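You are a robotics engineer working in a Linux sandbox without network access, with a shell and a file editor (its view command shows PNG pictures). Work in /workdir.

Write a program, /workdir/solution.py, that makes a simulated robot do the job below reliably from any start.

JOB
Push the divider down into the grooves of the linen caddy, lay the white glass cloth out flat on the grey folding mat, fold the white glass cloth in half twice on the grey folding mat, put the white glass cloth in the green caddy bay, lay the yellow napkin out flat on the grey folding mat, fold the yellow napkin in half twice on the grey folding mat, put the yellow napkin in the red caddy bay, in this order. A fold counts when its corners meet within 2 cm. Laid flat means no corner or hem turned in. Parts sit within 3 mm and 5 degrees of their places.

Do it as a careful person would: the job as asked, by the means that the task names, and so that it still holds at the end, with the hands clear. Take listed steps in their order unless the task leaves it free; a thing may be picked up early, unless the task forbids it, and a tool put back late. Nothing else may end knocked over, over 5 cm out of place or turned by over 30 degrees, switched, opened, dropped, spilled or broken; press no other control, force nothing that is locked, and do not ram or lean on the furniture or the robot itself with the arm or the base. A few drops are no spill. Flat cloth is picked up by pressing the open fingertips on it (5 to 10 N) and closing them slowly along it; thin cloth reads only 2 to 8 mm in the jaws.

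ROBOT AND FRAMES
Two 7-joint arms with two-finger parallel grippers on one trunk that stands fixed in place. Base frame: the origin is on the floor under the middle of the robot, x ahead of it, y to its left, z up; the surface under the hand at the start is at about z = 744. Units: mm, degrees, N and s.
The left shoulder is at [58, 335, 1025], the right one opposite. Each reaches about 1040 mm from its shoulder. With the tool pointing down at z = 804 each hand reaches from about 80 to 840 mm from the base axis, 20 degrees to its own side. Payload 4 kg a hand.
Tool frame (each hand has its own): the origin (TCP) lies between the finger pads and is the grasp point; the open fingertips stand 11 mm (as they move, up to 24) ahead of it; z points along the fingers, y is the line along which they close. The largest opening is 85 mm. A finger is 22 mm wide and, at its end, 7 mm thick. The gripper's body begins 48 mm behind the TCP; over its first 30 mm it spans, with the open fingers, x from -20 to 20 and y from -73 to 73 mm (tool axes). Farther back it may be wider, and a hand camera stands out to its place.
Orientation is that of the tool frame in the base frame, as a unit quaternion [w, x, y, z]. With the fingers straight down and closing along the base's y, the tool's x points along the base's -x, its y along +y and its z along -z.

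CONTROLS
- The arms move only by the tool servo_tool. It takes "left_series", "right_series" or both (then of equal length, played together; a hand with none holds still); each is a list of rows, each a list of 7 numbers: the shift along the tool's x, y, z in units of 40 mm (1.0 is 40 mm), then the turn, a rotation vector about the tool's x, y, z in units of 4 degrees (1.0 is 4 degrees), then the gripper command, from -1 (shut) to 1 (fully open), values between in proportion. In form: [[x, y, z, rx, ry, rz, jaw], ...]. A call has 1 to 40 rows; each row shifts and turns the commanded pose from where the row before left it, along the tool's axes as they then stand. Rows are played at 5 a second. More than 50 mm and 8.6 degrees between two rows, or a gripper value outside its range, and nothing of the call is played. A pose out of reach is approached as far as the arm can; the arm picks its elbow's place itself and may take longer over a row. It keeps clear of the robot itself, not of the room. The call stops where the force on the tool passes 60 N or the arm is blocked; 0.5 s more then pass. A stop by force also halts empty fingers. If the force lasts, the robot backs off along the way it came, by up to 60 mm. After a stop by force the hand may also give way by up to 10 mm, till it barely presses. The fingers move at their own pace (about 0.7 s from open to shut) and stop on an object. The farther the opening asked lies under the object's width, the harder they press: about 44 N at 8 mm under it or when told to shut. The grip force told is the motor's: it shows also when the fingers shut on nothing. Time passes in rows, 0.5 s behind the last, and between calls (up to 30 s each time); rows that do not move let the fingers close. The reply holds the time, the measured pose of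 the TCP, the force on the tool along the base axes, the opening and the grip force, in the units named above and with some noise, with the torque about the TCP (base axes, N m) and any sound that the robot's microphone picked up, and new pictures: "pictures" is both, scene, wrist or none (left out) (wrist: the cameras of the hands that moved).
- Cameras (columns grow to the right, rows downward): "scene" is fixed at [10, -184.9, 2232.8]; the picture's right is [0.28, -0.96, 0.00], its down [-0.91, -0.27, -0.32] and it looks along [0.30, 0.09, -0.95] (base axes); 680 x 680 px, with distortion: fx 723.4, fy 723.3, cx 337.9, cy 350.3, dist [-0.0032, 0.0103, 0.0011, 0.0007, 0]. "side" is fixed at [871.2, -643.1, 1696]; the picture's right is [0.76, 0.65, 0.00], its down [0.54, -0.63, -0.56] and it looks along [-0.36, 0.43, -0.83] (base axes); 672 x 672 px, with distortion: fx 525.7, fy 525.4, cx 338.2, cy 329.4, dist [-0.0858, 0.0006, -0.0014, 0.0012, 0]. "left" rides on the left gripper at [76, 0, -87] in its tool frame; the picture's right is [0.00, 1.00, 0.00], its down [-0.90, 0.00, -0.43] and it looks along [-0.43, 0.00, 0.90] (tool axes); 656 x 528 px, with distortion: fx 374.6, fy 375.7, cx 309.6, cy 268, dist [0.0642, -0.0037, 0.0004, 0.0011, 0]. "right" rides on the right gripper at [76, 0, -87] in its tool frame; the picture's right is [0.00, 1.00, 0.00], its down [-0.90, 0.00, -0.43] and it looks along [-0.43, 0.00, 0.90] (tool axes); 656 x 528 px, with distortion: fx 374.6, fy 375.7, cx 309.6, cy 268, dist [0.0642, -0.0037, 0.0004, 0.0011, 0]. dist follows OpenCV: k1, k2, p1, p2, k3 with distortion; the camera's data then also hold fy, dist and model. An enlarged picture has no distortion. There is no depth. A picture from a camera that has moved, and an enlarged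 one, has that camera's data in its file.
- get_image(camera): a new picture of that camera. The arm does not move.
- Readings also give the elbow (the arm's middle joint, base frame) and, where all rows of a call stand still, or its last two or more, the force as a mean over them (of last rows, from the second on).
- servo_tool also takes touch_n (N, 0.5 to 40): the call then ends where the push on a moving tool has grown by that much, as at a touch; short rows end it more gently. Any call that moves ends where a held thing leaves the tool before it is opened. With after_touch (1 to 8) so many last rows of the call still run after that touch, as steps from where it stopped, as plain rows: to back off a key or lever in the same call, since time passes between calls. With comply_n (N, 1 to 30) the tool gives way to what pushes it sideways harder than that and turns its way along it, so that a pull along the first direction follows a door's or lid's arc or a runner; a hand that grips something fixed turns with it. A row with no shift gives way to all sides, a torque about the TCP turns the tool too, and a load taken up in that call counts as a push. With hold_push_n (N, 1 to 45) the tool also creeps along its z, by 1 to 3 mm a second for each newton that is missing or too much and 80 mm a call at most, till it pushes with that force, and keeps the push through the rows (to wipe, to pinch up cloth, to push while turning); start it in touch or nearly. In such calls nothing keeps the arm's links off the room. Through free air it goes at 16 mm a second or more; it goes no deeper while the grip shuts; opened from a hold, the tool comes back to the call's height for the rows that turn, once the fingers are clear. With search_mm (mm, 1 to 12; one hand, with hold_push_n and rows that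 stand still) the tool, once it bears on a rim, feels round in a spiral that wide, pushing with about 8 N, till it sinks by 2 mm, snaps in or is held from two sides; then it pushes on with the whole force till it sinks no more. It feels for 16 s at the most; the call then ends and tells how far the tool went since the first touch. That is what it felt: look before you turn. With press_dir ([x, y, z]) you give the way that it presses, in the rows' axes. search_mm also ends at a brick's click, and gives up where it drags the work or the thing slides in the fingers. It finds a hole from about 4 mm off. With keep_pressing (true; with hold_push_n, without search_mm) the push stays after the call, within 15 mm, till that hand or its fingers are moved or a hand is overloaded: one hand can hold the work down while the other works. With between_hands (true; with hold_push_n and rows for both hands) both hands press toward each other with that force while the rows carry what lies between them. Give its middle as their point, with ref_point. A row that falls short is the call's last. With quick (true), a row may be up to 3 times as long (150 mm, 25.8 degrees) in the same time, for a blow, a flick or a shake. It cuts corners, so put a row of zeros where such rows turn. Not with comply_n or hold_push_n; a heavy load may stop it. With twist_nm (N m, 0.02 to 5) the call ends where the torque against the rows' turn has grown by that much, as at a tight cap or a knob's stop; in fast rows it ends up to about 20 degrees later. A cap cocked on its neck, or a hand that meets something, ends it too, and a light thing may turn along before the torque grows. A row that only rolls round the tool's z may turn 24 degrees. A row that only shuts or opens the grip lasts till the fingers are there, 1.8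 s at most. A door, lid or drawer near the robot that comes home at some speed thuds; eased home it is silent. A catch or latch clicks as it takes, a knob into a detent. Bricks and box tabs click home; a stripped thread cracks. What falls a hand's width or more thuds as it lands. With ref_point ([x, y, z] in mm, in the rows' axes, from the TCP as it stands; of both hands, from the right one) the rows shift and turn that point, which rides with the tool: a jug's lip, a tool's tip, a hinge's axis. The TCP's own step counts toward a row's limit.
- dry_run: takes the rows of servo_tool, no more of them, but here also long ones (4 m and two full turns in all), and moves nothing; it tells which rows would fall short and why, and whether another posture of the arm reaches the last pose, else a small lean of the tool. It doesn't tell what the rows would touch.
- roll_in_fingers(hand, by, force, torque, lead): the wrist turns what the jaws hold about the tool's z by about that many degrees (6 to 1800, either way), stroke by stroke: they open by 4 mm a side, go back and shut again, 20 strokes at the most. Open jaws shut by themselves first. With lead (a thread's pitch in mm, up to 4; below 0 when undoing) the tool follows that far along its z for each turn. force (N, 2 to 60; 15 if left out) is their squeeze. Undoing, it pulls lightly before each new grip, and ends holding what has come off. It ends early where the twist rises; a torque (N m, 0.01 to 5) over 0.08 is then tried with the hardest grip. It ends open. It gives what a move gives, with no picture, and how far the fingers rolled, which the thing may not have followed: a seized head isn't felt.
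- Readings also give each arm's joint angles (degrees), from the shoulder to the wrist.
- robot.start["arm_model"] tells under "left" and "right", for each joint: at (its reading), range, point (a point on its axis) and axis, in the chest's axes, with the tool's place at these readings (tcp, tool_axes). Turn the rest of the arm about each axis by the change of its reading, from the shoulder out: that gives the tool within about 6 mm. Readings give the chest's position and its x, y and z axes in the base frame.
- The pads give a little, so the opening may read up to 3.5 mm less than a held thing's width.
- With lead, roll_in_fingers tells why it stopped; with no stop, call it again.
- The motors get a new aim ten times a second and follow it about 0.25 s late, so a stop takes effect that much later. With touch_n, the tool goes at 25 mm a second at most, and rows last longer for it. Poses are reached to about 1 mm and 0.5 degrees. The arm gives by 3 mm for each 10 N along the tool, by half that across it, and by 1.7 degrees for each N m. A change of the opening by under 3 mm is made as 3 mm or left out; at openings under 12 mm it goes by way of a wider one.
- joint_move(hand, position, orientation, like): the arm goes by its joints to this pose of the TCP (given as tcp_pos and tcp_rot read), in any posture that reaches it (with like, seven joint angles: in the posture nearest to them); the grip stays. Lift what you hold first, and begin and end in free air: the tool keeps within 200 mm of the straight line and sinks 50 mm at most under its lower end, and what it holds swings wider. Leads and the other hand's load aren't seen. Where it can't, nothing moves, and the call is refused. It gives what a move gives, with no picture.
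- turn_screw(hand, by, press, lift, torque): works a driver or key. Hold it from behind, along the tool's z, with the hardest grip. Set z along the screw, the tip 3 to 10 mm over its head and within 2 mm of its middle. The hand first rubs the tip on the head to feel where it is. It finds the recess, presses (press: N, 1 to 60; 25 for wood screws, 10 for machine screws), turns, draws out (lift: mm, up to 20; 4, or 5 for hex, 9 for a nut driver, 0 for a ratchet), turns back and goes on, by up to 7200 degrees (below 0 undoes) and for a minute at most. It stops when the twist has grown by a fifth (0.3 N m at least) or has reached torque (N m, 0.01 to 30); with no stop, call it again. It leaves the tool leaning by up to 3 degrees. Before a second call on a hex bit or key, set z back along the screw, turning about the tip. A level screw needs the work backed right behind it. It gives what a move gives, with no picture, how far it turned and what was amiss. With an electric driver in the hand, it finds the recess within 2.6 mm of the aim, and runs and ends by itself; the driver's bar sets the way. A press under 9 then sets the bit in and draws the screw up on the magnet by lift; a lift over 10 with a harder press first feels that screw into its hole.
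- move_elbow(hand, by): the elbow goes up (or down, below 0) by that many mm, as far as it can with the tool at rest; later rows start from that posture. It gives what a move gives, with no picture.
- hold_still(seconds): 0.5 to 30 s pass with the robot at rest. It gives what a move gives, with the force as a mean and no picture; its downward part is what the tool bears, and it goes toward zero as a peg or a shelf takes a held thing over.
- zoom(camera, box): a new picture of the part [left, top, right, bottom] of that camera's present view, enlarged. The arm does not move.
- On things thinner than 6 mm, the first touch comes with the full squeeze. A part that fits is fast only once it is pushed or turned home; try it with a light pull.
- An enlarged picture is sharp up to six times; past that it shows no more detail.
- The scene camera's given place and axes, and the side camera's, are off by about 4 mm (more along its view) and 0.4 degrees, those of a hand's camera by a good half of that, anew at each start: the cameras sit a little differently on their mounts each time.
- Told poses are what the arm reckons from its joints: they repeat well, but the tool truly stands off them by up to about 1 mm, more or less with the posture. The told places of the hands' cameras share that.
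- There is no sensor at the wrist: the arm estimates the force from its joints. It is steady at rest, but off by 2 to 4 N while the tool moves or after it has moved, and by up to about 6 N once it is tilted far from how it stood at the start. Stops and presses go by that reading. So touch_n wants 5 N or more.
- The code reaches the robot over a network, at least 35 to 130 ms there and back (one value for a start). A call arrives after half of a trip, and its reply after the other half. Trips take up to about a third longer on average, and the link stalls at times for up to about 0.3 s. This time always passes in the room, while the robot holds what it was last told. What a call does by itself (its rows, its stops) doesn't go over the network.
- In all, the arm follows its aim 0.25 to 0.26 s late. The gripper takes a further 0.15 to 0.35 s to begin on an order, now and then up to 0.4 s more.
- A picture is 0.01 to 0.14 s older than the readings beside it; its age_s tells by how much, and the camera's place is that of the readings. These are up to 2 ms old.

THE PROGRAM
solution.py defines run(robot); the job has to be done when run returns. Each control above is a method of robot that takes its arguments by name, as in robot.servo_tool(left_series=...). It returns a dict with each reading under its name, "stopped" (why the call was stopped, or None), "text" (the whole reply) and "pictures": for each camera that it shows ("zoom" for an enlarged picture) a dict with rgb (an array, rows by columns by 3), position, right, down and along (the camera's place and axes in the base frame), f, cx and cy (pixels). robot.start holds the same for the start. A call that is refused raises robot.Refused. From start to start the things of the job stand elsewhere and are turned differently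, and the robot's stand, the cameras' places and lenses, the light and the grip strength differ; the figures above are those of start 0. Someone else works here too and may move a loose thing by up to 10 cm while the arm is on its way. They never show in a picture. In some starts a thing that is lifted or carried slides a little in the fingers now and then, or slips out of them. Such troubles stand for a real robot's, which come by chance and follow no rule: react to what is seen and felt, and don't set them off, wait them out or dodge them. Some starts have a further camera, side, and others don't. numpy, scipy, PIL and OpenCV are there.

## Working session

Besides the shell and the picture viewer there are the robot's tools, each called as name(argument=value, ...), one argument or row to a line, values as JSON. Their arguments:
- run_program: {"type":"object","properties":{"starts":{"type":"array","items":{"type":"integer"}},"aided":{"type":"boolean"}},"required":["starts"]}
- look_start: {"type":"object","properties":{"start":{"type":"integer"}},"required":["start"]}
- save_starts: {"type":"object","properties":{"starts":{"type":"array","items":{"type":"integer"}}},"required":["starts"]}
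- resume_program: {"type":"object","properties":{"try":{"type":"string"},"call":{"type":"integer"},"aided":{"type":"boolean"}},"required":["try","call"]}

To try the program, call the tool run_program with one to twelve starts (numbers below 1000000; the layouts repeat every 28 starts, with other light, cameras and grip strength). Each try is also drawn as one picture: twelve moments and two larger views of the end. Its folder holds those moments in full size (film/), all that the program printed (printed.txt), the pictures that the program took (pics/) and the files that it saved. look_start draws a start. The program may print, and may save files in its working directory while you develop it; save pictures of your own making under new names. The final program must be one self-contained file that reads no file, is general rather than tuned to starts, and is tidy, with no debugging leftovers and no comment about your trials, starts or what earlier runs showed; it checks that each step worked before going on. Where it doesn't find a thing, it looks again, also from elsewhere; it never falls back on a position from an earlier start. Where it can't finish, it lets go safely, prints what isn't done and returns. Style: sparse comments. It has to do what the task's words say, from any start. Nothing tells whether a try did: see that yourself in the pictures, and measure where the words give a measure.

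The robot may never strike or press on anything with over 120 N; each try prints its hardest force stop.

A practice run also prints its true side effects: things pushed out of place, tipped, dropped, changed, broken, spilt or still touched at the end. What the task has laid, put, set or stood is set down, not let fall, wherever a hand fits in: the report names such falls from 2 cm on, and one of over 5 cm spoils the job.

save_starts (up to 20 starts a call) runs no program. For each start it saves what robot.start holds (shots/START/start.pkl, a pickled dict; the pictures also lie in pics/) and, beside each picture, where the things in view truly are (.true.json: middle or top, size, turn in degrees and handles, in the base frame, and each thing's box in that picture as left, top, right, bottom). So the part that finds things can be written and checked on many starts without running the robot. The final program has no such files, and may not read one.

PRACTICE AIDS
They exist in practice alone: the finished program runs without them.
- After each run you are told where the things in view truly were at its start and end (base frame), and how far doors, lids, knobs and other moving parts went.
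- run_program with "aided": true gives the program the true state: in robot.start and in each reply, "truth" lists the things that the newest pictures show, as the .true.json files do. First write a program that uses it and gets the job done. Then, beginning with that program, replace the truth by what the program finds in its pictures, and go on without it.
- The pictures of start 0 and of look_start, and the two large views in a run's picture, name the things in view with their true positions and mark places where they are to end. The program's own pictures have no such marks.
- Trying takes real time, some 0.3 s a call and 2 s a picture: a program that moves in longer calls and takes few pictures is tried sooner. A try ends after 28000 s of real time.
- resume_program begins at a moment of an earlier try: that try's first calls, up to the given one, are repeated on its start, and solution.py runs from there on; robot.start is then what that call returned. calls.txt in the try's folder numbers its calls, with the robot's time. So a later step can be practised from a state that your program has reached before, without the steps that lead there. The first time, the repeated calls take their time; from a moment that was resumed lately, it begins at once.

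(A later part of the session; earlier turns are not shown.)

```bash
cd /workdir && cat src/motion.py src/room.py
```

```text
import contextlib
import itertools
import math
from dataclasses import dataclass

import cv2
import numpy as np
from scipy import interpolate, ndimage, optimize
from scipy.spatial.transform import Rotation

HANDS = ("left", "right")
SIDE = {"left": 1.0, "right": -1.0}
OTHER = {"left": "right", "right": "left"}
X, Y, UP = np.eye(3)
TIP = 24.0
SHUT, EMPTY, OPEN = 0.0, 0.8, 85.0
CAMERA = np.array([76.0, 0.0, -87.0])

TABLE, MAT_TOP, CADDY_FLOOR, CADDY_RIM = 740.0, 744.0, 747.0, 782.0
MAT_SIZE, CADDY_HALF, BAY_HALF = np.array([350, 430]), np.array([203, 118]), np.array([93, 107])
BAY_OFFSET, FLOOR_GAP, FLOOR_HALF = 100.0, 13.1, 101.1
DIVIDER_FOOT, DIVIDER_HALF, DIVIDER_HEIGHT = 746.0, 108.5, 70.0
DIVIDER_OUTLINE = np.array([[-108.5, 0, 0], [108.5, 0, 0], [108.5, 0, 42], [41, 0, 70], [-41, 0, 70], [-108.5, 0, 42]])
RIM_SAMPLES = np.array([12, 5, 6, 6, 6, 5])


class Trouble(Exception):
    """The job can't go on."""


class Misfold(Exception):
    """The cloth has to be laid out anew."""


def norm(v):
    return float(np.linalg.norm(v))


def unit(v):
    return np.asarray(v, float) / max(norm(v), 1e-9)


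def at(p, z):
    return np.array([p[0], p[1], z], float)


def flat(v):
    return at(v, 0.0)


def left_of(v):
    return np.cross(UP, v)


def heading(v):
    return math.degrees(math.atan2(v[1], v[0]))


def toward(degrees):
    return np.array([math.cos(math.radians(degrees)), math.sin(math.radians(degrees)), 0.0])


def outward(v):
    """The sense of a line that points ahead or to the left."""
    return v if v @ toward(50) > 0 else -v


def turned(axis, degrees):
    return Rotation.from_rotvec(unit(axis) * math.radians(degrees)).as_matrix()


def upright(yaw):
    """Fingers down; at yaw 180 they close along y with the camera on the far side."""
    return turned(UP, yaw) @ np.diag([-1.0, 1.0, -1.0])


def leaned(frame, way, degrees):
    """The frame with its wrist tipped toward a level direction."""
    return turned(np.cross(UP, way), degrees) @ frame


def split(frame, h):
    """Lean (a rotation vector) and yaw, in the span that this arm's last joint covers."""
    back = -frame[:, 2]
    lean = unit(np.cross(UP, back)) * math.acos(np.clip(back[2], -1, 1))
    level = Rotation.from_rotvec(-lean).as_matrix() @ frame
    seam = -SIDE[h] * 30
    return lean, (heading(-level[:, 0]) - seam) % 360 + seam


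def blend(a, b, t, h):
    (lean_a, yaw_a), (lean_b, yaw_b) = split(a, h), split(b, h)
    lean = Rotation.from_rotvec(lean_a + (lean_b - lean_a) * t).as_matrix()
    return lean @ upright(yaw_a + (yaw_b - yaw_a) * t)


def angle_between(a, b):
    return math.degrees(Rotation.from_matrix(a.T @ b).magnitude())


def closing_along(way, near_yaw=180.0):
    return upright((heading(way) - near_yaw) % 180 - 90 + near_yaw)


def tips_ahead(opening):
    return TIP - 13 * (opening / OPEN) ** 2.5


class Arms:
    def __init__(self, robot):
        self.robot = robot
        self.now = dict(robot.start)
        self.opening = {h: 85.0 for h in HANDS}
        chest = np.array(robot.start["chest position"], float)
        self.shoulder, self.span, self.hand_length = {}, {}, {}
        for h in HANDS:
            model = robot.start["arm_model"][h]
            points = np.array(model["point"], float)
            self.shoulder[h] = chest + points[1]
            self.span[h] = norm(points[3] - points[1]) + norm(points[5] - points[3])
            self.hand_length[h] = norm(model["tcp"] - points[5])

    def call(self, control, **arguments):
        reply = getattr(self.robot, control)(**arguments)
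        self.now.update(reply)
        return reply

    def place(self, h):
        return np.array(self.now[h + "_tcp_pos"], float)

    def frame(self, h):
        w, x, y, z = self.now[h + "_tcp_rot"]
        return Rotation.from_quat([x, y, z, w]).as_matrix()

    def tip(self, h):
        return self.place(h) + TIP * self.frame(h)[:, 2]

    def width(self, h):
        return self.now[h + "_width"]

    def force(self, h):
        return np.array(self.now[h + "_ft_force"], float)

    def spare_reach(self, h, place, frame):
        wrist = place - self.hand_length[h] * frame[:, 2]
        return self.span[h] - 12 - norm(wrist - self.shoulder[h])

    def out_of_reach(self, h, place, frame, margin):
        """By how much the wrist would be too far from the shoulder, or too near."""
        spare = self.spare_reach(h, place, frame)
        return max(0, margin - spare, margin + spare - self.span[h] + 262)

    def rows(self, h, poses):
        p, f = self.place(h), self.frame(h)
        rows = []
        for q, g, opening in poses:
            turn = Rotation.from_matrix(f.T @ g).as_rotvec(degrees=True)
            rows.append([*map(float, f.T @ (q - p) / 40), *map(float, turn / 4), opening / 42.5 - 1])
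            p, f = q, g
        return rows

    def follow(self, paths, step=40.0, turn=7.0, **options):
        """Plays lists of (place, frame, opening), equally long for both hands, cut into rows."""
        last = {h: (self.place(h), self.frame(h)) for h in paths}
        poses = {h: [] for h in paths}
        for i in range(len(next(iter(paths.values())))):
            count = 1
            for h, path in paths.items():
                (p, f), (q, g, _) = last[h], path[i]
                swing = sum(angle_between(blend(f, g, t, h), blend(f, g, t + 0.5, h)) for t in (0, 0.5))
                count = max(count, math.ceil(norm(q - p) / step), math.ceil(swing / turn))
            for h, path in paths.items():
                (p, f), (q, g, opening) = last[h], path[i]
                poses[h] += [(p + (q - p) * k / count, blend(f, g, k / count, h), opening)
                             for k in range(1, count + 1)]
                last[h] = q, g
        total = len(next(iter(poses.values())))
        for i in range(0, total, 40):
            series = {h + "_series": self.rows(h, poses[h][i:i + 40]) for h in poses}
            reply = self.call("servo_tool", **series, **options)
            for h in poses:
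                self.opening[h] = poses[h][i:i + 40][-1][2]
            if reply["stopped"]:
                break
        return reply

    def pose(self, h, place=None, frame=None, opening=None):
        return (self.place(h) if place is None else np.asarray(place, float),
                self.frame(h) if frame is None else frame,
                self.opening[h] if opening is None else float(opening))

    def move(self, goals, **options):
        return self.follow({h: [self.pose(h, *goal)] for h, goal in goals.items()}, **options)

    def shift(self, hands, by, **options):
        return self.move({h: (self.place(h) + by,) for h in hands}, **options)

    def grip(self, hands, opening):
        return self.move({h: (None, None, opening) for h in hands})

    def drawn_in(self, h, place, frame):
        """The place, or the nearest on the level way to the shoulder that the arm reaches."""
        back = unit(flat(self.shoulder[h] - place))
        while self.spare_reach(h, place, frame) < 3 and norm(flat(place - self.shoulder[h])) > 200:
            place = place + back * 5
        return place

    def travel(self, goals, height=870.0, **options):
        """Up, across and down, to (place, frame, opening) of each hand."""
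        paths = {}
        for h, goal in goals.items():
            ends = self.pose(h), self.pose(h, *goal)
            paths[h] = [(self.drawn_in(h, at(p, max(p[2], height)), f), f, w) for p, f, w in ends] + [ends[1]]
        return self.follow(paths, **options)

    def press(self, hands, push, rows=4):
        return self.follow({h: [self.pose(h)] * rows for h in hands}, hold_push_n=push)

    def drag(self, h, point, by, push=8.0, step=4.0, frame=None):
        """Presses the shut fingertips on a point and draws them along one leg or several."""
        frame = self.reaching(h, point, closing_along(by) if frame is None else frame)
        self.travel({h: (point + UP * 30 - TIP * frame[:, 2], frame, SHUT)}, 830)
        self.shift([h], -UP * 27)
        self.press([h], push, 5)
        for leg in np.reshape(by, (-1, 3)):
            self.shift([h], leg, step=step, hold_push_n=push)
        self.shift([h], UP * 35)

    def pinch(self, spots, push=8.0):
        """Presses the open fingertips on cloth and shuts them slowly; a spot is (start, end, frame, opening)."""
        def pose(h, done=0.0, lift=0.0):
            start, end, frame, opening = spots[h]
            width = min(opening + (13 - opening) * done, widest[h])
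            return start + (end - start) * (1 - width / opening) + lift - tips_ahead(width) * frame[:, 2], frame, width

        middle, widest = np.mean([spot[0] for spot in spots.values()], 0), dict.fromkeys(spots, OPEN)
        self.travel({h: pose(h, 0, UP * 28 + unit(flat(spots[h][0] - middle)) * 15) for h in spots}, 830)
        self.follow({h: [pose(h, 0, UP * 22), pose(h, 0, UP * 3)] for h in spots})
        self.press(spots, push)
        sunk = {h: self.place(h) - pose(h)[0] for h in spots}
        for _ in range(4):
            paths = {h: [pose(h, done / 5, sunk[h]) for done in range(1, 6)] for h in spots}
            if not self.follow(paths, hold_push_n=push)["stopped"]:
                break
            widest = {h: max(13, self.width(h)) for h in spots}
            self.opening.update(widest)
            self.press(spots, push)
        if push > 10:
            self.press(spots, 4, 3)
        self.grip(spots, SHUT)
        for _ in range(2):
            if weak := [h for h in spots if self.now[h + "_finger_force"] < 15]:
                self.move({h: (None, None, min(4, self.width(h) + 2)) for h in weak})
                self.grip(weak, SHUT)

    def take(self, spots, push=8.0, thickest=OPEN):
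        """Pinches; a hand that gets a bunch tries again, one that gets nothing tries farther in."""
        middle = np.mean([spot[1] for spot in spots.values()], 0)
        for tries_left in (2, 1, 0):
            self.pinch(spots, push)
            shifts = {h: unit(flat(middle - spots[h][0])) * 4 * (self.width(h) < EMPTY)
                      for h in spots if not EMPTY <= self.width(h) < thickest}
            if not shifts or not tries_left:
                return
            spots = {h: (spots[h][0] + by, spots[h][1] + by, *spots[h][2:]) for h, by in shifts.items()}
            self.spread(spots, 46)

    def spread(self, hands, opening, outward=0.0):
        """Opens the fingers while they press, which smooths the pinched cloth out again."""
        self.press(hands, 8)
        widths = *range(14, opening, 8), opening, opening
        self.follow({h: [self.pose(h, self.place(h) + SIDE[h] * Y * w * outward, None, w) for w in widths]
                     for h in hands}, hold_push_n=8)
        self.shift(hands, UP * 35)

    def reaching(self, h, tip, frame):
        """The frame, leaned toward or away from the shoulder as far as it takes to reach the point."""
        inward = unit(flat(self.shoulder[h] - tip))
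        for lean in sorted(range(-24, 40, 2), key=abs):
            leaning = leaned(frame, inward, lean)
            if not self.out_of_reach(h, tip - TIP * leaning[:, 2], leaning, 3):
                return leaning
        return frame

    def unwind(self, h, place):
        """Goes by the joints to the place, elbow up and fingers down."""
        x, y, z, w = Rotation.from_matrix(upright(180)).as_quat()
        self.call("joint_move", hand=h, position=[float(v) for v in place],
                  orientation=[float(v) for v in (w, x, y, z)], like=[-25, 15, -30, 95, 8, 72, -10])


class Pair:
    """Both hands with cloth between them, moved as one."""

    def __init__(self, arms, lean=0.0):
        self.arms = arms
        left, right = (flat(arms.tip(h)) for h in HANDS)
        self.middle, self.line, self.gap = (left + right) / 2, unit(left - right), norm(left - right)
        self.frames = {h: leaned(arms.frame(h), left_of(self.line), -lean) for h in HANDS}

    def poses(self, middle, line, lean=0.0, opening=SHUT):
        """The wrists lean about their line as asked, and farther where the reach takes it."""
        turn = turned(UP, heading(line) - heading(self.line))
        tips = {h: middle + SIDE[h] * line * self.gap / 2 for h in HANDS}
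        for lean in np.arange(lean, 45):
            frames = {h: leaned(turn @ self.frames[h], left_of(line), lean) for h in HANDS}
            poses = {h: (tips[h] - TIP * frames[h][:, 2], frames[h], opening) for h in HANDS}
            if min(self.arms.spare_reach(h, *poses[h][:2]) for h in HANDS) > 3:
                break
        return poses

    def follow(self, stations, **options):
        poses = [self.poses(*station) for station in stations]
        reply = self.arms.follow({h: [pose[h] for pose in poses] for h in HANDS}, **options)
        return not reply["stopped"] and self.holds()

    def holds(self):
        return min(self.arms.width(h) for h in HANDS) >= EMPTY

    def carry(self, stations, **options):
        """Follows the stations; if the cloth slips from a hand, the other lays it down."""
        if not self.follow(stations, **options):
            tips = [self.arms.tip(h) for h in HANDS]
            self.follow([(at(np.mean(tips, 0), 752), unit(flat(tips[0] - tips[1])))], step=15)
            self.arms.grip(HANDS, 40)
            self.arms.shift(HANDS, UP * 50)
            raise Misfold


class Room:
    """The robot with what it knows of the mat and the caddy."""

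    def __init__(self, robot):
        self.arms = Arms(robot)
        self.eyes = Eyes(self.arms)
        self.mat = self.caddy = self.edge = None

    def get_bearings(self):
        for h in HANDS:
            self.arms.unwind(h, (430, SIDE[h] * 330, 1020))
        for middle in ((560, 0), (480, -100), (620, 100)):
            self.eyes.survey(middle)
            views = self.eyes.balance()
            mat = self.eyes.find_mat(views)
            if mat is None:
                continue
            self.caddy = self.caddy or Caddy.spot(views[::-1], mat - 400 * Y)
            pictures = [self.eyes.look("right", mat + toward(yaw) * 50, 400, yaw).picture for yaw in (90, 180, 270)]
            self.mat = self.eyes.calibrate("right", mat, pictures)
            if self.mat is not None and self.caddy:
                self.edge = self.eyes.table_edge(views, self.mat)
                self.park("right")
                self.eyes.calibrate("left", self.mat, [self.eyes.overview("left", self.mat + Y * 120, 560).picture])
                self.park("left")
                return
        raise Trouble("the mat or the caddy can't be found")

    def find_caddy(self, aside=0.0, opening=OPEN, filled=False):
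        """Measures the caddy anew with the right hand's camera."""
        for height in (330, 330, 520, 330):
            point = self.caddy.middle - self.caddy.line * 70 + self.caddy.to_green * aside
            view = self.eyes.look("right", point, height, heading(self.caddy.line) + 180, opening)
            rough = Caddy.spot([view], self.caddy.middle, filled)
            fit = rough and rough.refined(view)
            self.caddy = fit or rough or self.caddy
            if (fit or filled and rough) and height < 400:
                return self.caddy
        raise Trouble("the caddy can't be found")

    def park(self, h):
        place = np.array([430, self.mat[1] + SIDE[h] * 400, 980])
        if norm(self.arms.place(h) - place) > 10:
            self.arms.travel({h: (place, upright(180), OPEN)})
            if max(abs(self.arms.now[h + "_joint angles"][i]) for i in (2, 4)) > 50:
                self.arms.unwind(h, place)

    def withdraw(self):
        """Sets down what the hands still hold, opens them and lifts them clear."""
        arms = self.arms
        for h in HANDS:
            with contextlib.suppress(arms.robot.Refused):
                if arms.opening[h] == SHUT and arms.width(h) >= EMPTY:
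                    arms.move({h: (at(arms.place(h), TABLE + TIP),)}, step=10, touch_n=6)
                arms.grip([h], OPEN)
                arms.move({h: (at(arms.place(h), max(arms.place(h)[2], 930)),)})
```

```bash
cd /workdir && cat src/sight.py
```

```text
class View:
    """One wrist picture with its camera model and its colours relative to the mat's grey."""

    def __init__(self, picture, mount, grey):
        axes = np.array([picture["right"], picture["down"], picture["along"]], float)
        self.picture = picture
        self.eye = np.array(picture["position"], float) + mount[:3] @ axes
        self.axes = Rotation.from_rotvec(mount[3:], degrees=True).as_matrix() @ axes
        self.f = np.array([picture["f"], picture.get("fy", picture["f"])], float)
        self.centre = np.array([picture["cx"], picture["cy"]], float)
        self.dist = np.array(picture.get("dist", [0] * 5), float)
        self.grey = grey
        self.rgb = cv2.GaussianBlur(np.asarray(picture["rgb"], np.float32), (0, 0), 0.7) + 2

    def slopes(self, points):
        q = (np.asarray(points, float) - self.eye) @ self.axes.T
        return np.clip(q[..., :2] / np.maximum(q[..., 2:], 1e-3), -1.5, 1.5)

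    def pixels(self, points):
        x, y = np.moveaxis(self.slopes(points), -1, 0)
        k1, k2, p1, p2, k3 = self.dist
        r = x * x + y * y
        gain = 1 + r * (k1 + r * (k2 + r * k3))
        u = x * gain + 2 * p1 * x * y + p2 * (r + 2 * x * x)
        v = y * gain + 2 * p2 * x * y + p1 * (r + 2 * y * y)
        return np.stack([u, v], -1) * self.f + self.centre

    def shows(self, points):
        x, y = np.moveaxis(self.slopes(points), -1, 0)
        p = self.pixels(points)
        size = np.array(self.rgb.shape[1::-1])
        fingers = (y > 0.11) & (abs(x) > 0.28) | (y > 0.58)
        return np.all((p > 1) & (p < size - 2), -1) & ~fingers

    def colours(self, points):
        return self.sample(self.pixels(points))

    def sample(self, pixels):
        u, v = np.moveaxis(pixels.astype(np.float32), -1, 0)
        return cv2.remap(self.rgb, u, v, cv2.INTER_LINEAR, borderMode=cv2.BORDER_REPLICATE) / self.grey


class Patch:
    """What one or more views show at an array of points, sorted into materials."""

    def __init__(self, views, points):
        self.points = points
        self.rgb = np.ones(points.shape)
        self.seen = np.zeros(points.shape[:2], bool)
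        for view in views:
            fresh = view.shows(points) & ~self.seen
            self.rgb[fresh] = view.colours(points)[fresh]
            self.seen |= fresh
        self.logs = np.log(self.rgb)
        r, g, b = np.moveaxis(self.logs, -1, 0)
        red, blue, self.warmth = r - g, b - g, r - b
        self.pallor = self.warmth + 0.12 * g
        kinds = {
            "mat": (self.pallor < 0.15) & (g > -1.2),
            "white": (self.pallor >= 0.15) & (self.warmth < 0.37) & (red > -0.15) & (g > -0.3),
            "yellow": (blue < -0.72) & (red > 0) & (red < 0.45) & (g > -0.5),
            "green": red < -0.25,
            "red": (red > 0.8) & (blue > -0.45),
            "wood": (self.warmth > 0.37) & (blue > -0.7) & (red > 0) & (red < 0.5),
            "any": True,
        }
        self.mask = {kind: mask & self.seen for kind, mask in kinds.items()}

    def share(self, kind, size):
        """Mean over a box: 1 where the material shows, -1 where another does, 0 where nothing is seen."""
        step = norm(self.points[1, 0] - self.points[0, 0])
        return ndimage.uniform_filter(2.0 * self.mask[kind] - self.seen, np.round(np.divide(size, step)), mode="constant")

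    def blob(self, kind, among=True):
        mask = ndimage.binary_opening(self.mask[kind] & among, np.ones((3, 3)))
        labels, count = ndimage.label(mask)
        if not count:
            return mask
        return ndimage.binary_fill_holes(labels == 1 + np.argmax(np.bincount(labels.ravel())[1:]))


def grid(middle, half, z, step, way=X):
    """Points on a level; rows advance along way, columns to its left."""
    s, t = (np.arange(-h, h + step / 2, step) for h in half)
    return at(middle, z) + s[:, None, None] * way + t[None, :, None] * left_of(way)


def best_pose(views, around, half, z, step, angles, score):
    """The score, place and direction at which score(patch) peaks."""
    found = []
    for angle in angles:
        patch = Patch(views, grid(around, (half, half), z, step, toward(angle)))
        scores = score(patch)
        best = np.unravel_index(np.argmax(scores), scores.shape)
        found.append((scores[best], patch.points[best], toward(angle)))
    return max(found, key=lambda entry: entry[0])


def edge_points(view, middle, out, half, inner, outer, weights, reach=9.0):
    """Points where material inner gives way to outer, near a line that faces out."""
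    step = 0.25
    along = np.arange(-half, half + 1, 2.0)
    across = np.arange(-reach - 4, reach + 4, step)
    patch = Patch([view], middle + along[:, None, None] * left_of(out) + across[None, :, None] * out)
    slope = ndimage.gaussian_filter(patch.rgb @ weights, (1.5, 3), order=(0, 1))
    found = []
    for i in range(2, len(along) - 2, 3):
        j = 16 + int(np.argmax(slope[i, 16:-16]))
        if patch.mask[inner][i, j - 12] and (patch.mask[outer] & ~patch.mask[inner])[i, j + 12]:
            found.append(patch.points[i, j])
    return np.array(found).reshape(-1, 3)


def robust(residuals, start):
    return optimize.least_squares(residuals, start, loss="soft_l1", f_scale=0.4).x


class Eyes:
    def __init__(self, arms):
        self.arms = arms
        self.mount = {h: np.zeros(6) for h in HANDS}
        self.grey = {h: np.ones(3) for h in HANDS}

    def view(self, h, picture=None):
        return View(picture or self.arms.now["pictures"][h], self.mount[h], self.grey[h])

    def vantage(self, h, point, height, yaw=180.0, opening=OPEN):
        """A pose whose camera looks straight down on the point, or as near as the arm gets."""
        frame = leaned(upright(yaw), toward(yaw), 25)
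        return self.arms.drawn_in(h, at(point, MAT_TOP + height) - frame @ CAMERA, frame), frame, opening

    def look(self, h, *how):
        self.arms.travel({h: self.vantage(h, *how)}, pictures="wrist")
        return self.view(h)

    def overview(self, h, point, height):
        """Looks with the point in the middle of the part of the picture that the fingers leave clear."""
        for back in range(0, 400, 10):
            frame = leaned(upright(180), -X, 10 + math.degrees(math.atan2(back, height)))
            place = at(point - X * back, MAT_TOP + height) - frame @ CAMERA
            if self.arms.spare_reach(h, place, frame) > 10:
                break
        self.arms.travel({h: (place, frame, OPEN)}, pictures="wrist")
        return self.view(h)

    def survey(self, middle=(560.0, 0.0)):
        self.arms.travel({h: self.vantage(h, at(middle, 0) + SIDE[h] * 330 * Y, 600) for h in HANDS},
                         pictures="wrist")
        return [self.view(h) for h in HANDS]

    def balance(self):
        """Takes the bluest part of the table's middle, the mat, as each camera's grey."""
        for h in HANDS:
            self.grey[h] = np.ones(3)
            patch = Patch([self.view(h)], grid((580, -80), (190, 280), MAT_TOP, 4))
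            warmth = ndimage.uniform_filter(patch.warmth, 5)[patch.seen]
            self.grey[h] = np.median(patch.rgb[patch.seen][warmth < np.percentile(warmth, 20)], 0)
        return [self.view(h) for h in HANDS]

    def find_mat(self, views):
        patch = Patch(views[::-1], grid((560, -60), (380, 560), MAT_TOP, 4))
        score = ndimage.uniform_filter(patch.mask["mat"] * 1.0 - patch.mask["wood"], MAT_SIZE // 4, mode="constant")
        best = np.unravel_index(np.argmax(score), score.shape)
        return patch.points[best] if score[best] > 0.5 else None

    def table_edge(self, views, mat):
        patch = Patch(views[::-1], grid(mat - X * 240 - Y * 60, (64, 120), TABLE, 2))
        wood = (patch.mask["wood"] & (patch.logs[..., 1] > -0.3)).sum(1) > patch.seen.sum(1) / 2
        return patch.points[len(wood) - 3 - np.argmin(wood[-4::-1]), 0, 0]

    def calibrate(self, h, mat, pictures):
        """Fits a camera's mount to the mat's edges; several pictures give the mat's place too."""
        sides = [(sign * axis, MAT_SIZE[i] / 2, MAT_SIZE[1 - i] / 2) for i, axis in enumerate((X, Y)) for sign in (1, -1)]
        marks = []
        for picture in pictures:
            view = self.view(h, picture)
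            for out, distance, half in sides:
                points = edge_points(view, mat + out * distance, out, half - 12, "mat", "wood", (1, 0, -1), 14)
                if len(points) > 20:
                    marks.append((picture, np.c_[view.slopes(points), np.ones(len(points))], out, distance))
        if len(marks) < 2 * len(pictures):
            return None

        def residuals(p):
            parts = [p[3:6] / 4, p[6:] / (0.4, 0.4, 0.02), (p[:3] - start[:3]) * (20 if len(pictures) == 1 else 0)]
            for picture, slopes, out, distance in marks:
                view = View(picture, p[3:], None)
                rays = slopes @ view.axes
                points = view.eye + rays * (MAT_TOP - view.eye[2]) / rays[:, 2:]
                parts.append(((points - at(p, 0)) @ turned(UP, p[2]) @ out - distance) * (2 / len(rays)) ** 0.5)
            return np.concatenate(parts)

        start = np.r_[mat[:2], np.zeros(7)]
        fit = robust(residuals, start)
        self.mount[h] = fit[3:]
        return at(fit, MAT_TOP)


class Outline:
    """The largest piece of one cloth's colour, as points on a level."""

    def __init__(self, view, kind, points, among):
        self.view, self.kind, patch = view, kind, Patch([view], points)
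        blob = patch.blob(kind, among)
        self.points = patch.points[blob]
        self.cell = norm(patch.points[1, 0] - patch.points[0, 0]) ** 2
        self.area = len(self.points) * self.cell
        self.whole = blob.any() and ndimage.binary_erosion(patch.seen, iterations=2)[blob].mean() > 0.999

    def middle(self):
        return self.points.mean(0)

    def axis(self, near):
        """The direction of the sides that run most nearly along near."""
        angle = cv2.minAreaRect(self.points[:, :2].astype(np.float32))[2]
        return max((toward(angle + 90 * k) for k in range(4)), key=lambda way: way @ near)

    def corners(self, way):
        """Near left, near right, far right and far left, looking along way."""
        diagonals = [s * way + t * left_of(way) for s, t in ((-1, 1), (-1, -1), (1, -1), (1, 1))]
        return np.array([self.points[np.argsort(self.points @ d)[-3:]].mean(0) + d for d in diagonals])

    def corner_angle(self, corner):
        return 360 * self.cell * np.sum(np.linalg.norm(self.points - corner, axis=1) < 20) / (math.pi * 20 ** 2)

    def spans(self, way, band):
        """Its lengths along way in three bands: on the right, in the middle and on the left."""
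        s, t = (self.points @ np.c_[way, left_of(way)]).T
        return [np.ptp(s[abs(t - place) < band / 2]) for place in np.linspace(t.min() + band / 2, t.max() - band / 2, 3)]

    def edge(self, point, way, half):
        """Where a band through the point leaves the cloth."""
        ahead, aside = ((self.points - point) @ np.c_[way, left_of(way)]).T
        return point + way * np.percentile(ahead[abs(aside) < abs(aside).min() + half], 99.7)

    def ledge(self, point, out):
        """How far lower layers stand out beyond the top one, whose edge shows as a fine dark step."""
        rim, steps = self.edge(point, out, 6), 0
        for tilt in range(-16, 17, 2):
            way = turned(UP, tilt) @ out
            patch = Patch([self.view], grid(rim - way * 20, (24, 18), rim[2], 0.5, way))
            inside = ndimage.binary_erosion(patch.mask[self.kind], np.ones((13, 1)), border_value=1)
            slope = ndimage.gaussian_filter1d(patch.logs[..., :2].sum(-1), 1.6, 0, order=1)
            drop = np.mean(np.clip(-slope, -0.03, 0.04) * inside, 1)
            steps = np.maximum(steps, drop - ndimage.median_filter(drop, 25, mode="mirror").clip(0))
        peaks = (steps == ndimage.maximum_filter(steps, 11)) & (steps > max(0.014, 0.6 * steps[:86].max()))
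        return max(42 - np.flatnonzero(peaks[4:88]) / 2, default=0.0)


class Caddy:
    """Its middle, the line of its grooves and the way from its middle to the green bay."""

    def __init__(self, middle, to_green):
        self.middle = at(middle, CADDY_FLOOR)
        self.to_green = unit(flat(to_green))
        self.line = outward(left_of(self.to_green))

    def bay(self, colour):
        return self.middle + self.to_green * BAY_OFFSET * (1 if colour == "green" else -1)

    def off_walls(self, points):
        offsets = abs((points - self.middle) @ np.c_[self.to_green, self.line]) - CADDY_HALF + 4
        return abs(offsets.max(-1))

    @classmethod
    def spot(cls, views, around, filled=False):
        def score(patch):
            patch.mask["green"] |= patch.mask["white"] & filled
            green, red = (patch.share(colour, (174, 2 * FLOOR_HALF)) for colour in ("green", "red"))
            return np.roll(green, -20, 0) + np.roll(red, 20, 0)

        share, middle, to_green = best_pose(views, around, 380, CADDY_FLOOR, BAY_OFFSET / 20, range(0, 360, 4), score)
        return cls(middle, to_green) if share > 0.7 else None

    def refined(self, view):
        """Fits the pose to the borders of the two coloured floors."""
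        fit = self
        for reach in (12.0, 3.0):
            marks = []
            for colour, sign, weights in (("green", 1, (1, -1, 0)), ("red", -1, (-0.3, 1, 0))):
                inward = -sign * fit.to_green
                sides = [(fit.middle - inward * FLOOR_GAP, inward, 90, -FLOOR_GAP)]
                sides += [(fit.bay(colour) + s * fit.line * FLOOR_HALF, s * fit.line, 65, FLOOR_HALF) for s in (1, -1)]
                for middle, out, half, distance in sides:
                    marks.append((edge_points(view, middle, out, half, colour, "any", weights, reach), out, distance))
            if min(len(marks[i][0]) + len(marks[i + 3][0]) for i in range(3)) < 8:
                return None
            x, y, turn = robust(lambda p: np.concatenate(
                [(points - at(p, 0)) @ turned(UP, p[2]) @ out - distance for points, out, distance in marks]),
                np.r_[fit.middle[:2], 0])
            fit = Caddy((x, y), turned(UP, turn) @ fit.to_green)
        return fit


def board_poses(p):
    """Feet and axes (along, across, up) for rows of x, y, lowest z, yaw, pitch and roll."""
    axes = Rotation.from_euler("ZYX", p[:, 3:], degrees=True).as_matrix()
    corners = DIVIDER_OUTLINE @ axes.transpose(0, 2, 1)
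    feet = p[:, :3] - axes[:, :, 2] * (DIVIDER_HEIGHT / 2, DIVIDER_HEIGHT / 2, 0)
    feet[:, 2] += 4 * abs(axes[:, 2, 1]) - corners[..., 2].min(1)
    return feet, axes


def board_fit(view, feet, axes, gap):
    """For each pose, how well the divider's outline runs between dark brown and something else."""
    corners = feet[:, None] + DIVIDER_OUTLINE @ axes.transpose(0, 2, 1)
    start = view.pixels(corners)
    sides = np.roll(start, -1, 1) - start
    out = sides[..., ::-1] * (1, -1)
    out *= np.sign((out * start).sum((1, 2), keepdims=True)) / (np.linalg.norm(out, axis=-1, keepdims=True) + 1e-6)
    thickness = abs(((view.pixels(corners + 4 * axes[:, None, :, 1]) - start) * out).sum(-1, keepdims=True))
    side, t = np.divmod(np.cumsum(np.repeat(1 / RIM_SAMPLES, RIM_SAMPLES)) - 0.03, 1)
    side = side.astype(int)
    rim = (start + out * thickness)[:, side] + sides[:, side] * t[:, None]
    outer = np.log(view.sample(rim + out[:, side] * gap))
    inner = np.log(view.sample(rim - out[:, side] * np.minimum(gap, thickness[:, side] + 2)))
    r, g, b = np.moveaxis(inner, -1, 0)
    brown = np.minimum.reduce([r - g - 0.08, 0.85 - r + g, g - b - 0.02, 0.4 - g]).clip(0, 0.1) * 10
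    return (brown * np.tanh(1.5 * np.linalg.norm(outer - inner, axis=-1))).mean(1)


def locate_divider(views, caddy, around, reach, standing, seed=0):
    """Score, foot and axes of the divider, however it stands or lies."""
    def misfit(p, gap):
        feet, axes = board_poses(p.T)
        in_wall = np.all([caddy.off_walls(feet + axes[:, :, 0] * along) < 14 for along in (-45, 45)], 0)
        behind = (feet[:, 0] > caddy.middle[0] + 185) & (abs(feet[:, 1] - caddy.middle[1]) < 220)
        return 0.5 * (in_wall | behind) - np.mean([board_fit(view, feet, axes, gap) for view in views], 0)

    def search(bounds, gap, size, rounds):
        return optimize.differential_evolution(misfit, bounds, (gap,), "rand1bin", rounds, size, tol=0, polish=False,
                                               recombination=0.9, mutation=(0.2, 0.6), seed=seed, vectorized=True,
                                               updating="deferred")

    def polish(p):
        slack = np.array([7, 7, 3, 4, 8, 10]) * (1, 1, p[4] != 0, 1, p[4] != 0, p[5] != 0)
        return search(np.c_[p - slack, p + slack], 1.5, 25, 80)

    place = [(c - reach, c + reach) for c in around[:2]]
    kinds = [[(745, 745), (0, 180), (0, 0), (0, 0)]]
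    if not standing:
        kinds += [[(739, 749), (0, 180), (-22, 22), (0, 0)]]
        kinds += [[(739, 749), (yaw, yaw + 180), (-22, 22), (60, 120)] for yaw in (0, 180)]
    fit = min((polish(search(place + kind, 4, 70, 150).x) for kind in kinds), key=lambda fit: fit.fun)
    feet, axes = board_poses(fit.x[None])
    return -fit.fun, feet[0], axes[0]
```

```bash
cd /workdir && cat src/divider.py; cat dev/hooks.py; cat dev/mk.sh; cat dev/dbg.py
```

```text
def standing(way):
    return np.c_[way, left_of(way), UP]


class Hold:
    """A hand's pose on the divider, in the board's axes (along, across, up) from the middle of its foot."""

    def __init__(self, arms, h, place, frame):
        self.arms, self.h, self.place, self.frame = arms, h, np.array(place, float), frame

    def pose(self, foot, axes, opening=SHUT):
        return foot + axes @ self.place, axes @ self.frame, opening

    def goal(self, *pose):
        return {self.h: self.pose(*pose)}

    def foot(self):
        return self.arms.place(self.h) - self.arms.frame(self.h) @ self.frame.T @ self.place

    def firm(self):
        return 4 < self.arms.width(self.h) < 11

    def close(self, **options):
        stages = [self.arms.pose(self.h, opening=w) for w in (40, 32, 24, 18, 13, SHUT, SHUT)]
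        self.arms.follow({self.h: stages}, **options)
        return self.firm()

    def let_go(self):
        self.arms.grip([self.h], 50)
        self.arms.shift([self.h], UP * 70)


class Divider:
    """Takes the divider from where it stands or has fallen and seats it in the caddy's grooves."""

    def __init__(self, room):
        self.room, self.arms, self.eyes = room, room.arms, room.eyes
        self.near = room.mat + X * 235
        self.untouched = True

    def fit(self):
        for _ in range(7):
            foot, axes = self.find()
            self.near, self.untouched = foot, False
            if abs(axes[2, 1]) > 0.5:
                self.set_up(foot, axes)
            elif hold := self.pick(foot, axes):
                if axes[2, 2] < 0.999:
                    self.stand_on_mat(hold)
                elif self.insert(hold) and self.press_home():
                    return
        raise Trouble("the divider won't go into its grooves")

    def find(self):
        views = []
        for i, offset in enumerate(((-140, -70), (20, -70), (-110, 30), (-60, -130), (-180, -30))):
            views.append(self.eyes.look("right", self.near + at(offset, 0), 420, 270))
            if i == 0 and not self.untouched:
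                continue
            score, foot, axes = locate_divider(views[-3:], self.room.caddy, self.near, 130 + 10 * i, i == 0, i)
            if score < 0.59 - 0.03 * i:
                continue
            way = outward(axes[:, 0])
            axes = np.c_[way, np.cross(axes[:, 2], way), axes[:, 2]]
            if axes[2, 2] < 0.999:
                return foot, axes
            view = self.eyes.look("right", foot + left_of(way) * 130 - way * 75, 350, heading(way) + 180)
            score, foot, axes = locate_divider([view], self.room.caddy, foot, 15, True)
            if score > 0.57:
                return foot, standing(outward(axes[:, 0]))
        raise Trouble("the divider can't be found")

    def plan(self, foot, axes):
        """The least slanted hold in reach; tipping the board a little toward the robot gains reach."""
        options = itertools.product(range(0, 21), range(0, 51, 5), (0, 15, 30))
        for tip, lean, offset in sorted(options, key=lambda o: o[0] / 3 + (o[1] / 40) ** 2 + o[2] / 40):
            hold = Hold(self.arms, "right", (-offset, 0, 57), leaned(upright(180), -X, lean))
            tipped = turned(-axes[:, 0], tip) @ axes
            if self.arms.spare_reach("right", *hold.pose(foot, tipped)[:2]) > 3:
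                return hold, tipped
        raise Trouble("the divider is out of reach")

    def pick(self, foot, axes):
        arms = self.arms
        hold, tipped = self.plan(foot, axes)
        up = tipped[:, 2]
        arms.travel(hold.goal(foot + up * 45, tipped, 50), 890)
        blocked = arms.move(hold.goal(foot, tipped, 50), touch_n=14)["stopped"]
        if blocked or not hold.close():
            hold.let_go()
            return None
        arms.move(hold.goal(foot + up * 30, tipped), step=10)
        arms.move(hold.goal(at(foot - X * 30, 812), standing(unit(flat(axes[:, 0])))), step=20)
        return hold if hold.firm() else None

    def stand_on_mat(self, hold):
        self.near, axes = self.room.mat - Y * 20, standing(toward(70))
        if self.carry(hold, self.near + UP * 45, axes):
            self.arms.move(hold.goal(self.near - UP * 8, axes), step=5, touch_n=6)
        hold.let_go()

    def carry(self, hold, foot, axes):
        """Whether the board arrives; if not, it lies a little way back along the path."""
        start = hold.foot()
        self.arms.travel(hold.goal(foot, axes), 880, step=30)
        if not hold.firm():
            way_back = flat(start - hold.foot())
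            self.near = hold.foot() + unit(way_back) * min(80, norm(way_back))
        return hold.firm()

    def set_up(self, foot, axes):
        """The right hand lifts the lying board by its edges, the left takes it over and stands it on the mat."""
        arms, up = self.arms, axes[:, 2]
        face = axes[:, 1] * np.sign(axes[2, 1])
        axes = np.c_[np.cross(face, up), face, up]
        edges = Hold(arms, "right", (0, 12, 35), -np.c_[X, UP, Y])
        arms.travel(edges.goal(foot + face * 30, axes, OPEN), 890)
        if arms.move(edges.goal(foot - face * 12, axes, OPEN), step=5, touch_n=6)["stopped"]:
            arms.shift(["right"], face * 5)
        arms.grip(["right"], SHUT)
        if not 64 < arms.width("right") < 74:
            arms.grip(["right"], OPEN)
            arms.shift(["right"], UP * 70)
            clear = unit(flat(self.room.mat - foot)) * 70
            arms.drag("right", foot + up * 35 + face * 7, clear, 6, 8)
            self.near = foot + clear
            return
        edges.place = (arms.place("right") - foot) @ axes
        foot, axes = np.array([480, self.room.mat[1] / 2, 850]), turned(X, -45) @ standing(-X)
        faces = Hold(arms, "left", (-75, 0, 42), upright(0))
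        arms.travel(edges.goal(foot, axes), 880)
        self.near = edges.foot()
        arms.travel(faces.goal(foot + axes[:, 2] * 70, axes, 45), 950)
        arms.move(faces.goal(foot, axes, 45), step=15)
        faces.close(comply_n=6)
        if arms.width("left") > 4:
            arms.grip(["right"], OPEN)
            arms.shift(["right"], axes[:, 1] * 90)
            self.room.park("right")
            self.stand_on_mat(Hold(arms, "left", (75, 0, 42), upright(180)))
            self.room.park("left")
        else:
            faces.let_go()
            self.room.park("left")
            lying = turned(X, -90) @ standing(-X)
            arms.travel(edges.goal(self.room.mat + UP * 30, lying))
            arms.move(edges.goal(self.room.mat - UP * 10, lying), step=5, touch_n=6)
            arms.move({"right": (arms.place("right") + UP * 2, None, OPEN)})
            self.near = edges.foot()

    def insert(self, hold):
        """One end goes into its groove and against the wall, then the other end follows."""
        arms, caddy = self.arms, self.room.caddy
        if not self.carry(hold, at(caddy.middle, 830), standing(caddy.line)):
            hold.let_go()
            return False
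        caddy = self.room.find_caddy(35, SHUT)

        def goal(along, depth, tilt):
            axes = turned(left_of(caddy.line), tilt) @ standing(caddy.line)
            corner = at(caddy.middle, CADDY_RIM - depth) + caddy.line * (DIVIDER_HALF + along)
            return hold.goal(corner - axes[:, 0] * DIVIDER_HALF, axes)

        steps = (((-2.5, -32, 3), {}), ((-2.5, 8, 3), {"touch_n": 10}), ((3.0, 8, 3), {"step": 3}),
                 ((2.0, 8, 0), {"turn": 1, "touch_n": 12}), ((2.0, 33, 0), {"touch_n": 12}))
        for (along, depth, tilt), options in steps:
            self.near = hold.foot()
            if not hold.firm():
                hold.let_go()
                return False
            if along == 3.0:
                depth = min(depth, CADDY_RIM - hold.foot()[2] + 5)
            arms.move(goal(along, depth, tilt), **options)
        down = [float(c) for c in arms.frame("right").T @ -UP]
        arms.follow({"right": [arms.pose("right")] * 8}, hold_push_n=18, press_dir=down)
        if hold.firm() and hold.foot()[2] > CADDY_RIM - 7:
            arms.shift(["right"], UP * 45)
            self.stand_on_mat(hold)
            return False
        hold.let_go()
        return True

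    def press_home(self):
        arms, caddy = self.arms, self.room.caddy
        seated = DIVIDER_FOOT + DIVIDER_HEIGHT
        arms.travel({"right": (at(caddy.middle, seated + TIP + 30), closing_along(caddy.line), SHUT)})
        if arms.shift(["right"], -UP * 38, step=6, touch_n=6)["stopped"]:
            arms.press(["right"], 28, 8)
        top = arms.tip("right")[2]
        arms.shift(["right"], UP * 60)
        return abs(top - seated) < 2.5

def wrap(cls, name, after=None, before=None):
    f = getattr(cls, name)
    def g(self, *a, **k):
        if before: before(self, *a, **k)
        r = f(self, *a, **k)
        if after: after(self, r, *a, **k)
        return r
    setattr(cls, name, g)
CUR = {}
def _init(c, r, room, linen): c.colour = linen.colour; CUR['c'] = c
wrap(Cloth, '__init__', _init)
wrap(Eyes, 'overview', lambda e, r, *a, **k: CUR.update(view=r))
wrap(Cloth, 'see', lambda c, r, *a: note(c, 'see', CUR['view'], c.outline))
def _take(b, spots, push=8.0, *a):
    if push == 24: note(CUR['c'], 'spots', spots['left'][0], spots['right'][0])
wrap(Arms, 'take', None, _take)
wrap(Arms, 'pinch', lambda b, r, *a, **k: log('  pinch', grips(b)))
wrap(Arms, 'drag', None, lambda b, h, p, by, *a, **k: log('  drag', h, I(by)))
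def _flat(c, r):
    C = c.corners(); log('flat?', I(np.linalg.norm(C - np.roll(C, -1, 0), axis=1)), round(c.share(), 3), I([c.outline.corner_angle(p) for p in C]), 'OK' if r else 'NO')
wrap(Cloth, 'lies_flat', _flat)
def _judge(c, r):
    log('judge', round(c.outline.spans(c.way, 50)[0] - c.breadth / 2, 1), round(c.outline.spans(left_of(c.way), 50)[2] - c.depth / 2, 1), round(4 * c.share(), 3), 'OK' if r else 'REDO')
wrap(Cloth, 'corners_meet', _judge)
def _nose(c, r): note(c, 'gripped'); r or log('THIN NOSE')
wrap(Cloth, 'grip_nose', _nose)
wrap(Cloth, 'carry', lambda c, r, *a: note(c, 'released'))
wrap(Cloth, 'put_away', lambda c, r: log('DONE', c.colour, round(c.arms.now['clock'])))
wrap(Cloth, 'fold_across', lambda c, r: log('strip ok'))
wrap(Cloth, 'square_up', lambda c, r, line: log('spans', np.round(np.array(c.outline.spans(-left_of(line), 36)) - c.breadth, 1)))
wrap(Divider, 'find', lambda d, r: log('divider at', I(r[0]), I(r[1][:, 2] * 100), round(d.arms.now['clock'])))
wrap(Divider, 'press_home', lambda d, r: log('divider home', r, round(d.arms.now['clock'])))
LIMIT = [760]
def _limit(c, *a):
    if c.arms.now['clock'] > LIMIT[0] - (170 if c.colour == 'white' else 0): raise Trouble('time')
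wrap(Cloth, 'hang_and_drape', None, _limit)
_ti = Trouble.__init__
def _tlog(self, *a): log('TROUBLE', *a); Exception.__init__(self, *a)
Trouble.__init__ = _tlog
def _mlog(self, *a): log('REDO misfold'); Exception.__init__(self, *a)
Misfold.__init__ = _mlog
def true_ab(c):
    C = corners(c.arms, c.colour); return (C - C.mean(0)) @ np.array([-c.way, -left_of(c.way)]).T
def true_fan(c):
    g = true_ab(c)[:, 1]; return (g[0] + g[3] - g[1] - g[2]) / 2
#!/bin/bash
cd /workdir; S="src/motion.py src/sight.py src/room.py src/divider.py src/cloth.py src/main.py"
if [ "$1" = final ]; then cat $S > solution.py; else cat $S dev/dbg.py dev/hooks.py dev/$1.py > solution.py; fi
python3 -m pyflakes solution.py 2>/dev/null | grep -v "imported but\|redefin"; python3 -c "import solution"

import os, re, time
T0 = time.time()
def log(*a):
    with open('log.txt', 'a') as f: print('[%d]' % (time.time() - T0), *a, file=f)
def I(v): return np.round(np.array(v, float)).astype(int).tolist()
def startno():
    return int(re.search(r'start(\d+)', os.getcwd()).group(1))
SEEN = {}
def thing(b, name):
    for t in b.now.get('truth', []): SEEN[t['name']] = t
    for n, t in SEEN.items():
        if name in n: return t
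def corners(b, name): return np.array(thing(b, name)['own_corners'])
def state(b, name, tag=''):
    t = thing(b, name); log(tag, I(t['own_corners']), t['top_z'], t['lies_open'], 't', b.now['clock'])
def grips(b): return [(b.width(h), b.now[h + '_finger_force']) for h in HANDS]
def variant():
    import fcntl, json
    with open('/workdir/dev/queue.txt', 'r+') as f:
        fcntl.flock(f, fcntl.LOCK_EX); L = f.read().splitlines(); f.seek(0); f.truncate(); f.write('\n'.join(L[1:]))
    log('VARIANT', L[0]); return eval('dict(' + L[0] + ')')
def resumed(robot):
    if 'arm_model' not in robot.start:
        import pickle; s = pickle.load(open('/workdir/shots/0/start.pkl', 'rb'))
        for k in ('arm_model', 'chest position'): robot.start.setdefault(k, s[k])
    return Arms(robot)
def peek(b, p, half=170, cam='side'):
    import json
    if cam not in b.robot.start['pictures']: cam = 'scene'
    v = View(b.robot.start['pictures'][cam])
    c = v.pixels(np.array(p, float)); r = half * v.f[0] / norm(p - v.eye)
    b.call('zoom', camera=cam, box=[int(max(0, c[0] - r)), int(max(0, c[1] - r)), int(min(670, c[0] + r)), int(min(670, c[1] + r))])
def aim(b, h, target, way, dist=260, down=40):
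    # point the wrist camera at target from direction `way` (level, from target to camera)
    d = -(unit(way) * math.cos(math.radians(down)) + UP * math.sin(math.radians(down)))
    right = unit(np.cross(d, UP)); dn = np.cross(d, right)
    cam = np.array([[0, 1, 0], [-.9, 0, -.43], [-.43, 0, .9]]); cam /= np.linalg.norm(cam, axis=1)[:, None]
    F = np.array([right, dn, d]).T @ cam
    u, _, vt = np.linalg.svd(F); F = u @ vt
    return (np.array(target) - d * dist - F @ np.array([76, 0, -87.]), F, 85)
_call = Arms.call
def _logged(self, control, **k):
    r = _call(self, control, **k)
    s = r.get('stopped'); snd = re.findall(r'[^\n]*(?:sound|thud|click)[^\n]*', r['text'])
    if (s and 'as was asked' not in s) or snd: log('  !!', r.get('clock'), (s or '')[:110], snd)
    return r
Arms.call = _logged
NOTES = []
def note(c, tag, *extra):
    import pickle
    t = thing(c.arms, c.colour)
    if t is None: return
    C = np.array(t['own_corners']); way = getattr(c, 'way', None); d = dict(tag=tag, colour=c.colour, C=C, way=way, mat=c.mat, t=dict(t))
    spread = max(norm(p - q) for p in C for q in C)
    if tag == 'see':
        v, o = extra; d.update(view=dict(picture={k: v.picture[k] for k in v.picture}, mount=c.eyes.mount['left' if v.grey is c.eyes.grey['left'] else 'right'], grey=v.grey), points=o.points.astype(np.float32), near=c.near)
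    elif extra: d['extra'] = extra
    if spread < 90 and way is not None:
        G = (C - C.mean(0)) @ np.array([-way, -left_of(way)]).T
        log(c.colour, tag, 'a', I(G[:, 0]), 'b', I(G[:, 1]), 'SPREAD', round(spread), 'at', I(C.mean(0) - c.mat), t['top_z'], t['lies_open'], 't', round(c.arms.now['clock']))
    elif norm(C[0] - C[3]) < 70:
        v = unit(flat(C[1] + C[2] - C[0] - C[3])); M = np.array([np.cross(UP, v), v]).T
        log(c.colour, tag, 'gapL', I((C[3] - C[0]) @ M), 'gapR', I((C[2] - C[1]) @ M), 'len', round(norm(C[0] - C[1])), round(norm(C[2] - C[3])), I(C[2:] - c.mat), t['top_z'], t['lies_open'], 't', round(c.arms.now['clock']),
            [I((p - C.mean(0)) @ M) for p in extra] if tag == 'spots' else '')
    else:
        e = ''
        if tag == 'see' and len(o.points) > 99:
            E = o.corners(o.axis(X)); e = [I((min(E, key=lambda q: norm(q - p)) - p)[:2]) for p in C], o.whole
        log(c.colour, tag, I(C - c.mat), t['top_z'], t['lies_open'], 'err', e, 't', round(c.arms.now['clock']))
    NOTES.append(d); pickle.dump(d, open('note%03d.pkl' % len(NOTES), 'wb'))

_follow = Arms.follow
def _flogged(self, paths, *a, **k):
    r = _follow(self, paths, *a, **k)
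    if not r['stopped'] and not {'hold_push_n', 'comply_n', 'touch_n'} & set(k):
        off = {h: I(self.place(h) - paths[h][-1][0]) for h in paths if norm(self.place(h) - paths[h][-1][0]) > 11}
        if off: log('  SHORT', off, [(I(self.place(h)), I(self.now[h + '_joint angles'])) for h in off], 'REACH' if 'out of reach' in r['text'] else '')
    return r
Arms.follow = _flogged
def sides(C): return [round(norm(C[i] - C[(i + 1) % 4])) for i in range(4)]
def zoom_at(b, p, half=220, cam='side'):
    if cam not in b.robot.start['pictures']: cam = 'scene'
    v = View(b.robot.start['pictures'][cam], np.zeros(6), 1)
    c = v.pixels(np.array(p, float)); r = half * v.f[0] / norm(p - v.eye)
    b.call('zoom', camera=cam, box=[int(max(0, c[0] - r)), int(max(0, c[1] - r)), int(min(670, c[0] + r)), int(min(670, c[1] + r))])

def hang_note(c, way, tag='hang'):
    b = c.arms; C = corners(b, c.colour); m = (b.tip('left') + b.tip('right')) / 2; u = left_of(way)
    log(' ', tag, 's', I((C - m) @ way), 'b', I((C - m) @ -u), 'z', I(C[:, 2] - 745), grips(b))
    zoom_at(b, m - UP * 80, 150)
def stage(c, way, tag):
    C = corners(c.arms, c.colour)
    if tag == 'flat': c.C0 = C; return
    log('  stage', tag, 'in', I((C - c.C0) @ way * (1, -1, -1, 1)), 'b', I((C - c.C0) @ -left_of(way)), I(c.arms.force('left') @ np.c_[left_of(way), UP]), I(c.arms.force('right') @ np.c_[left_of(way), UP]))
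    if tag == 'pinched': zoom_at(c.arms, c.arms.tip('right') + left_of(way) * 50, 110)
```

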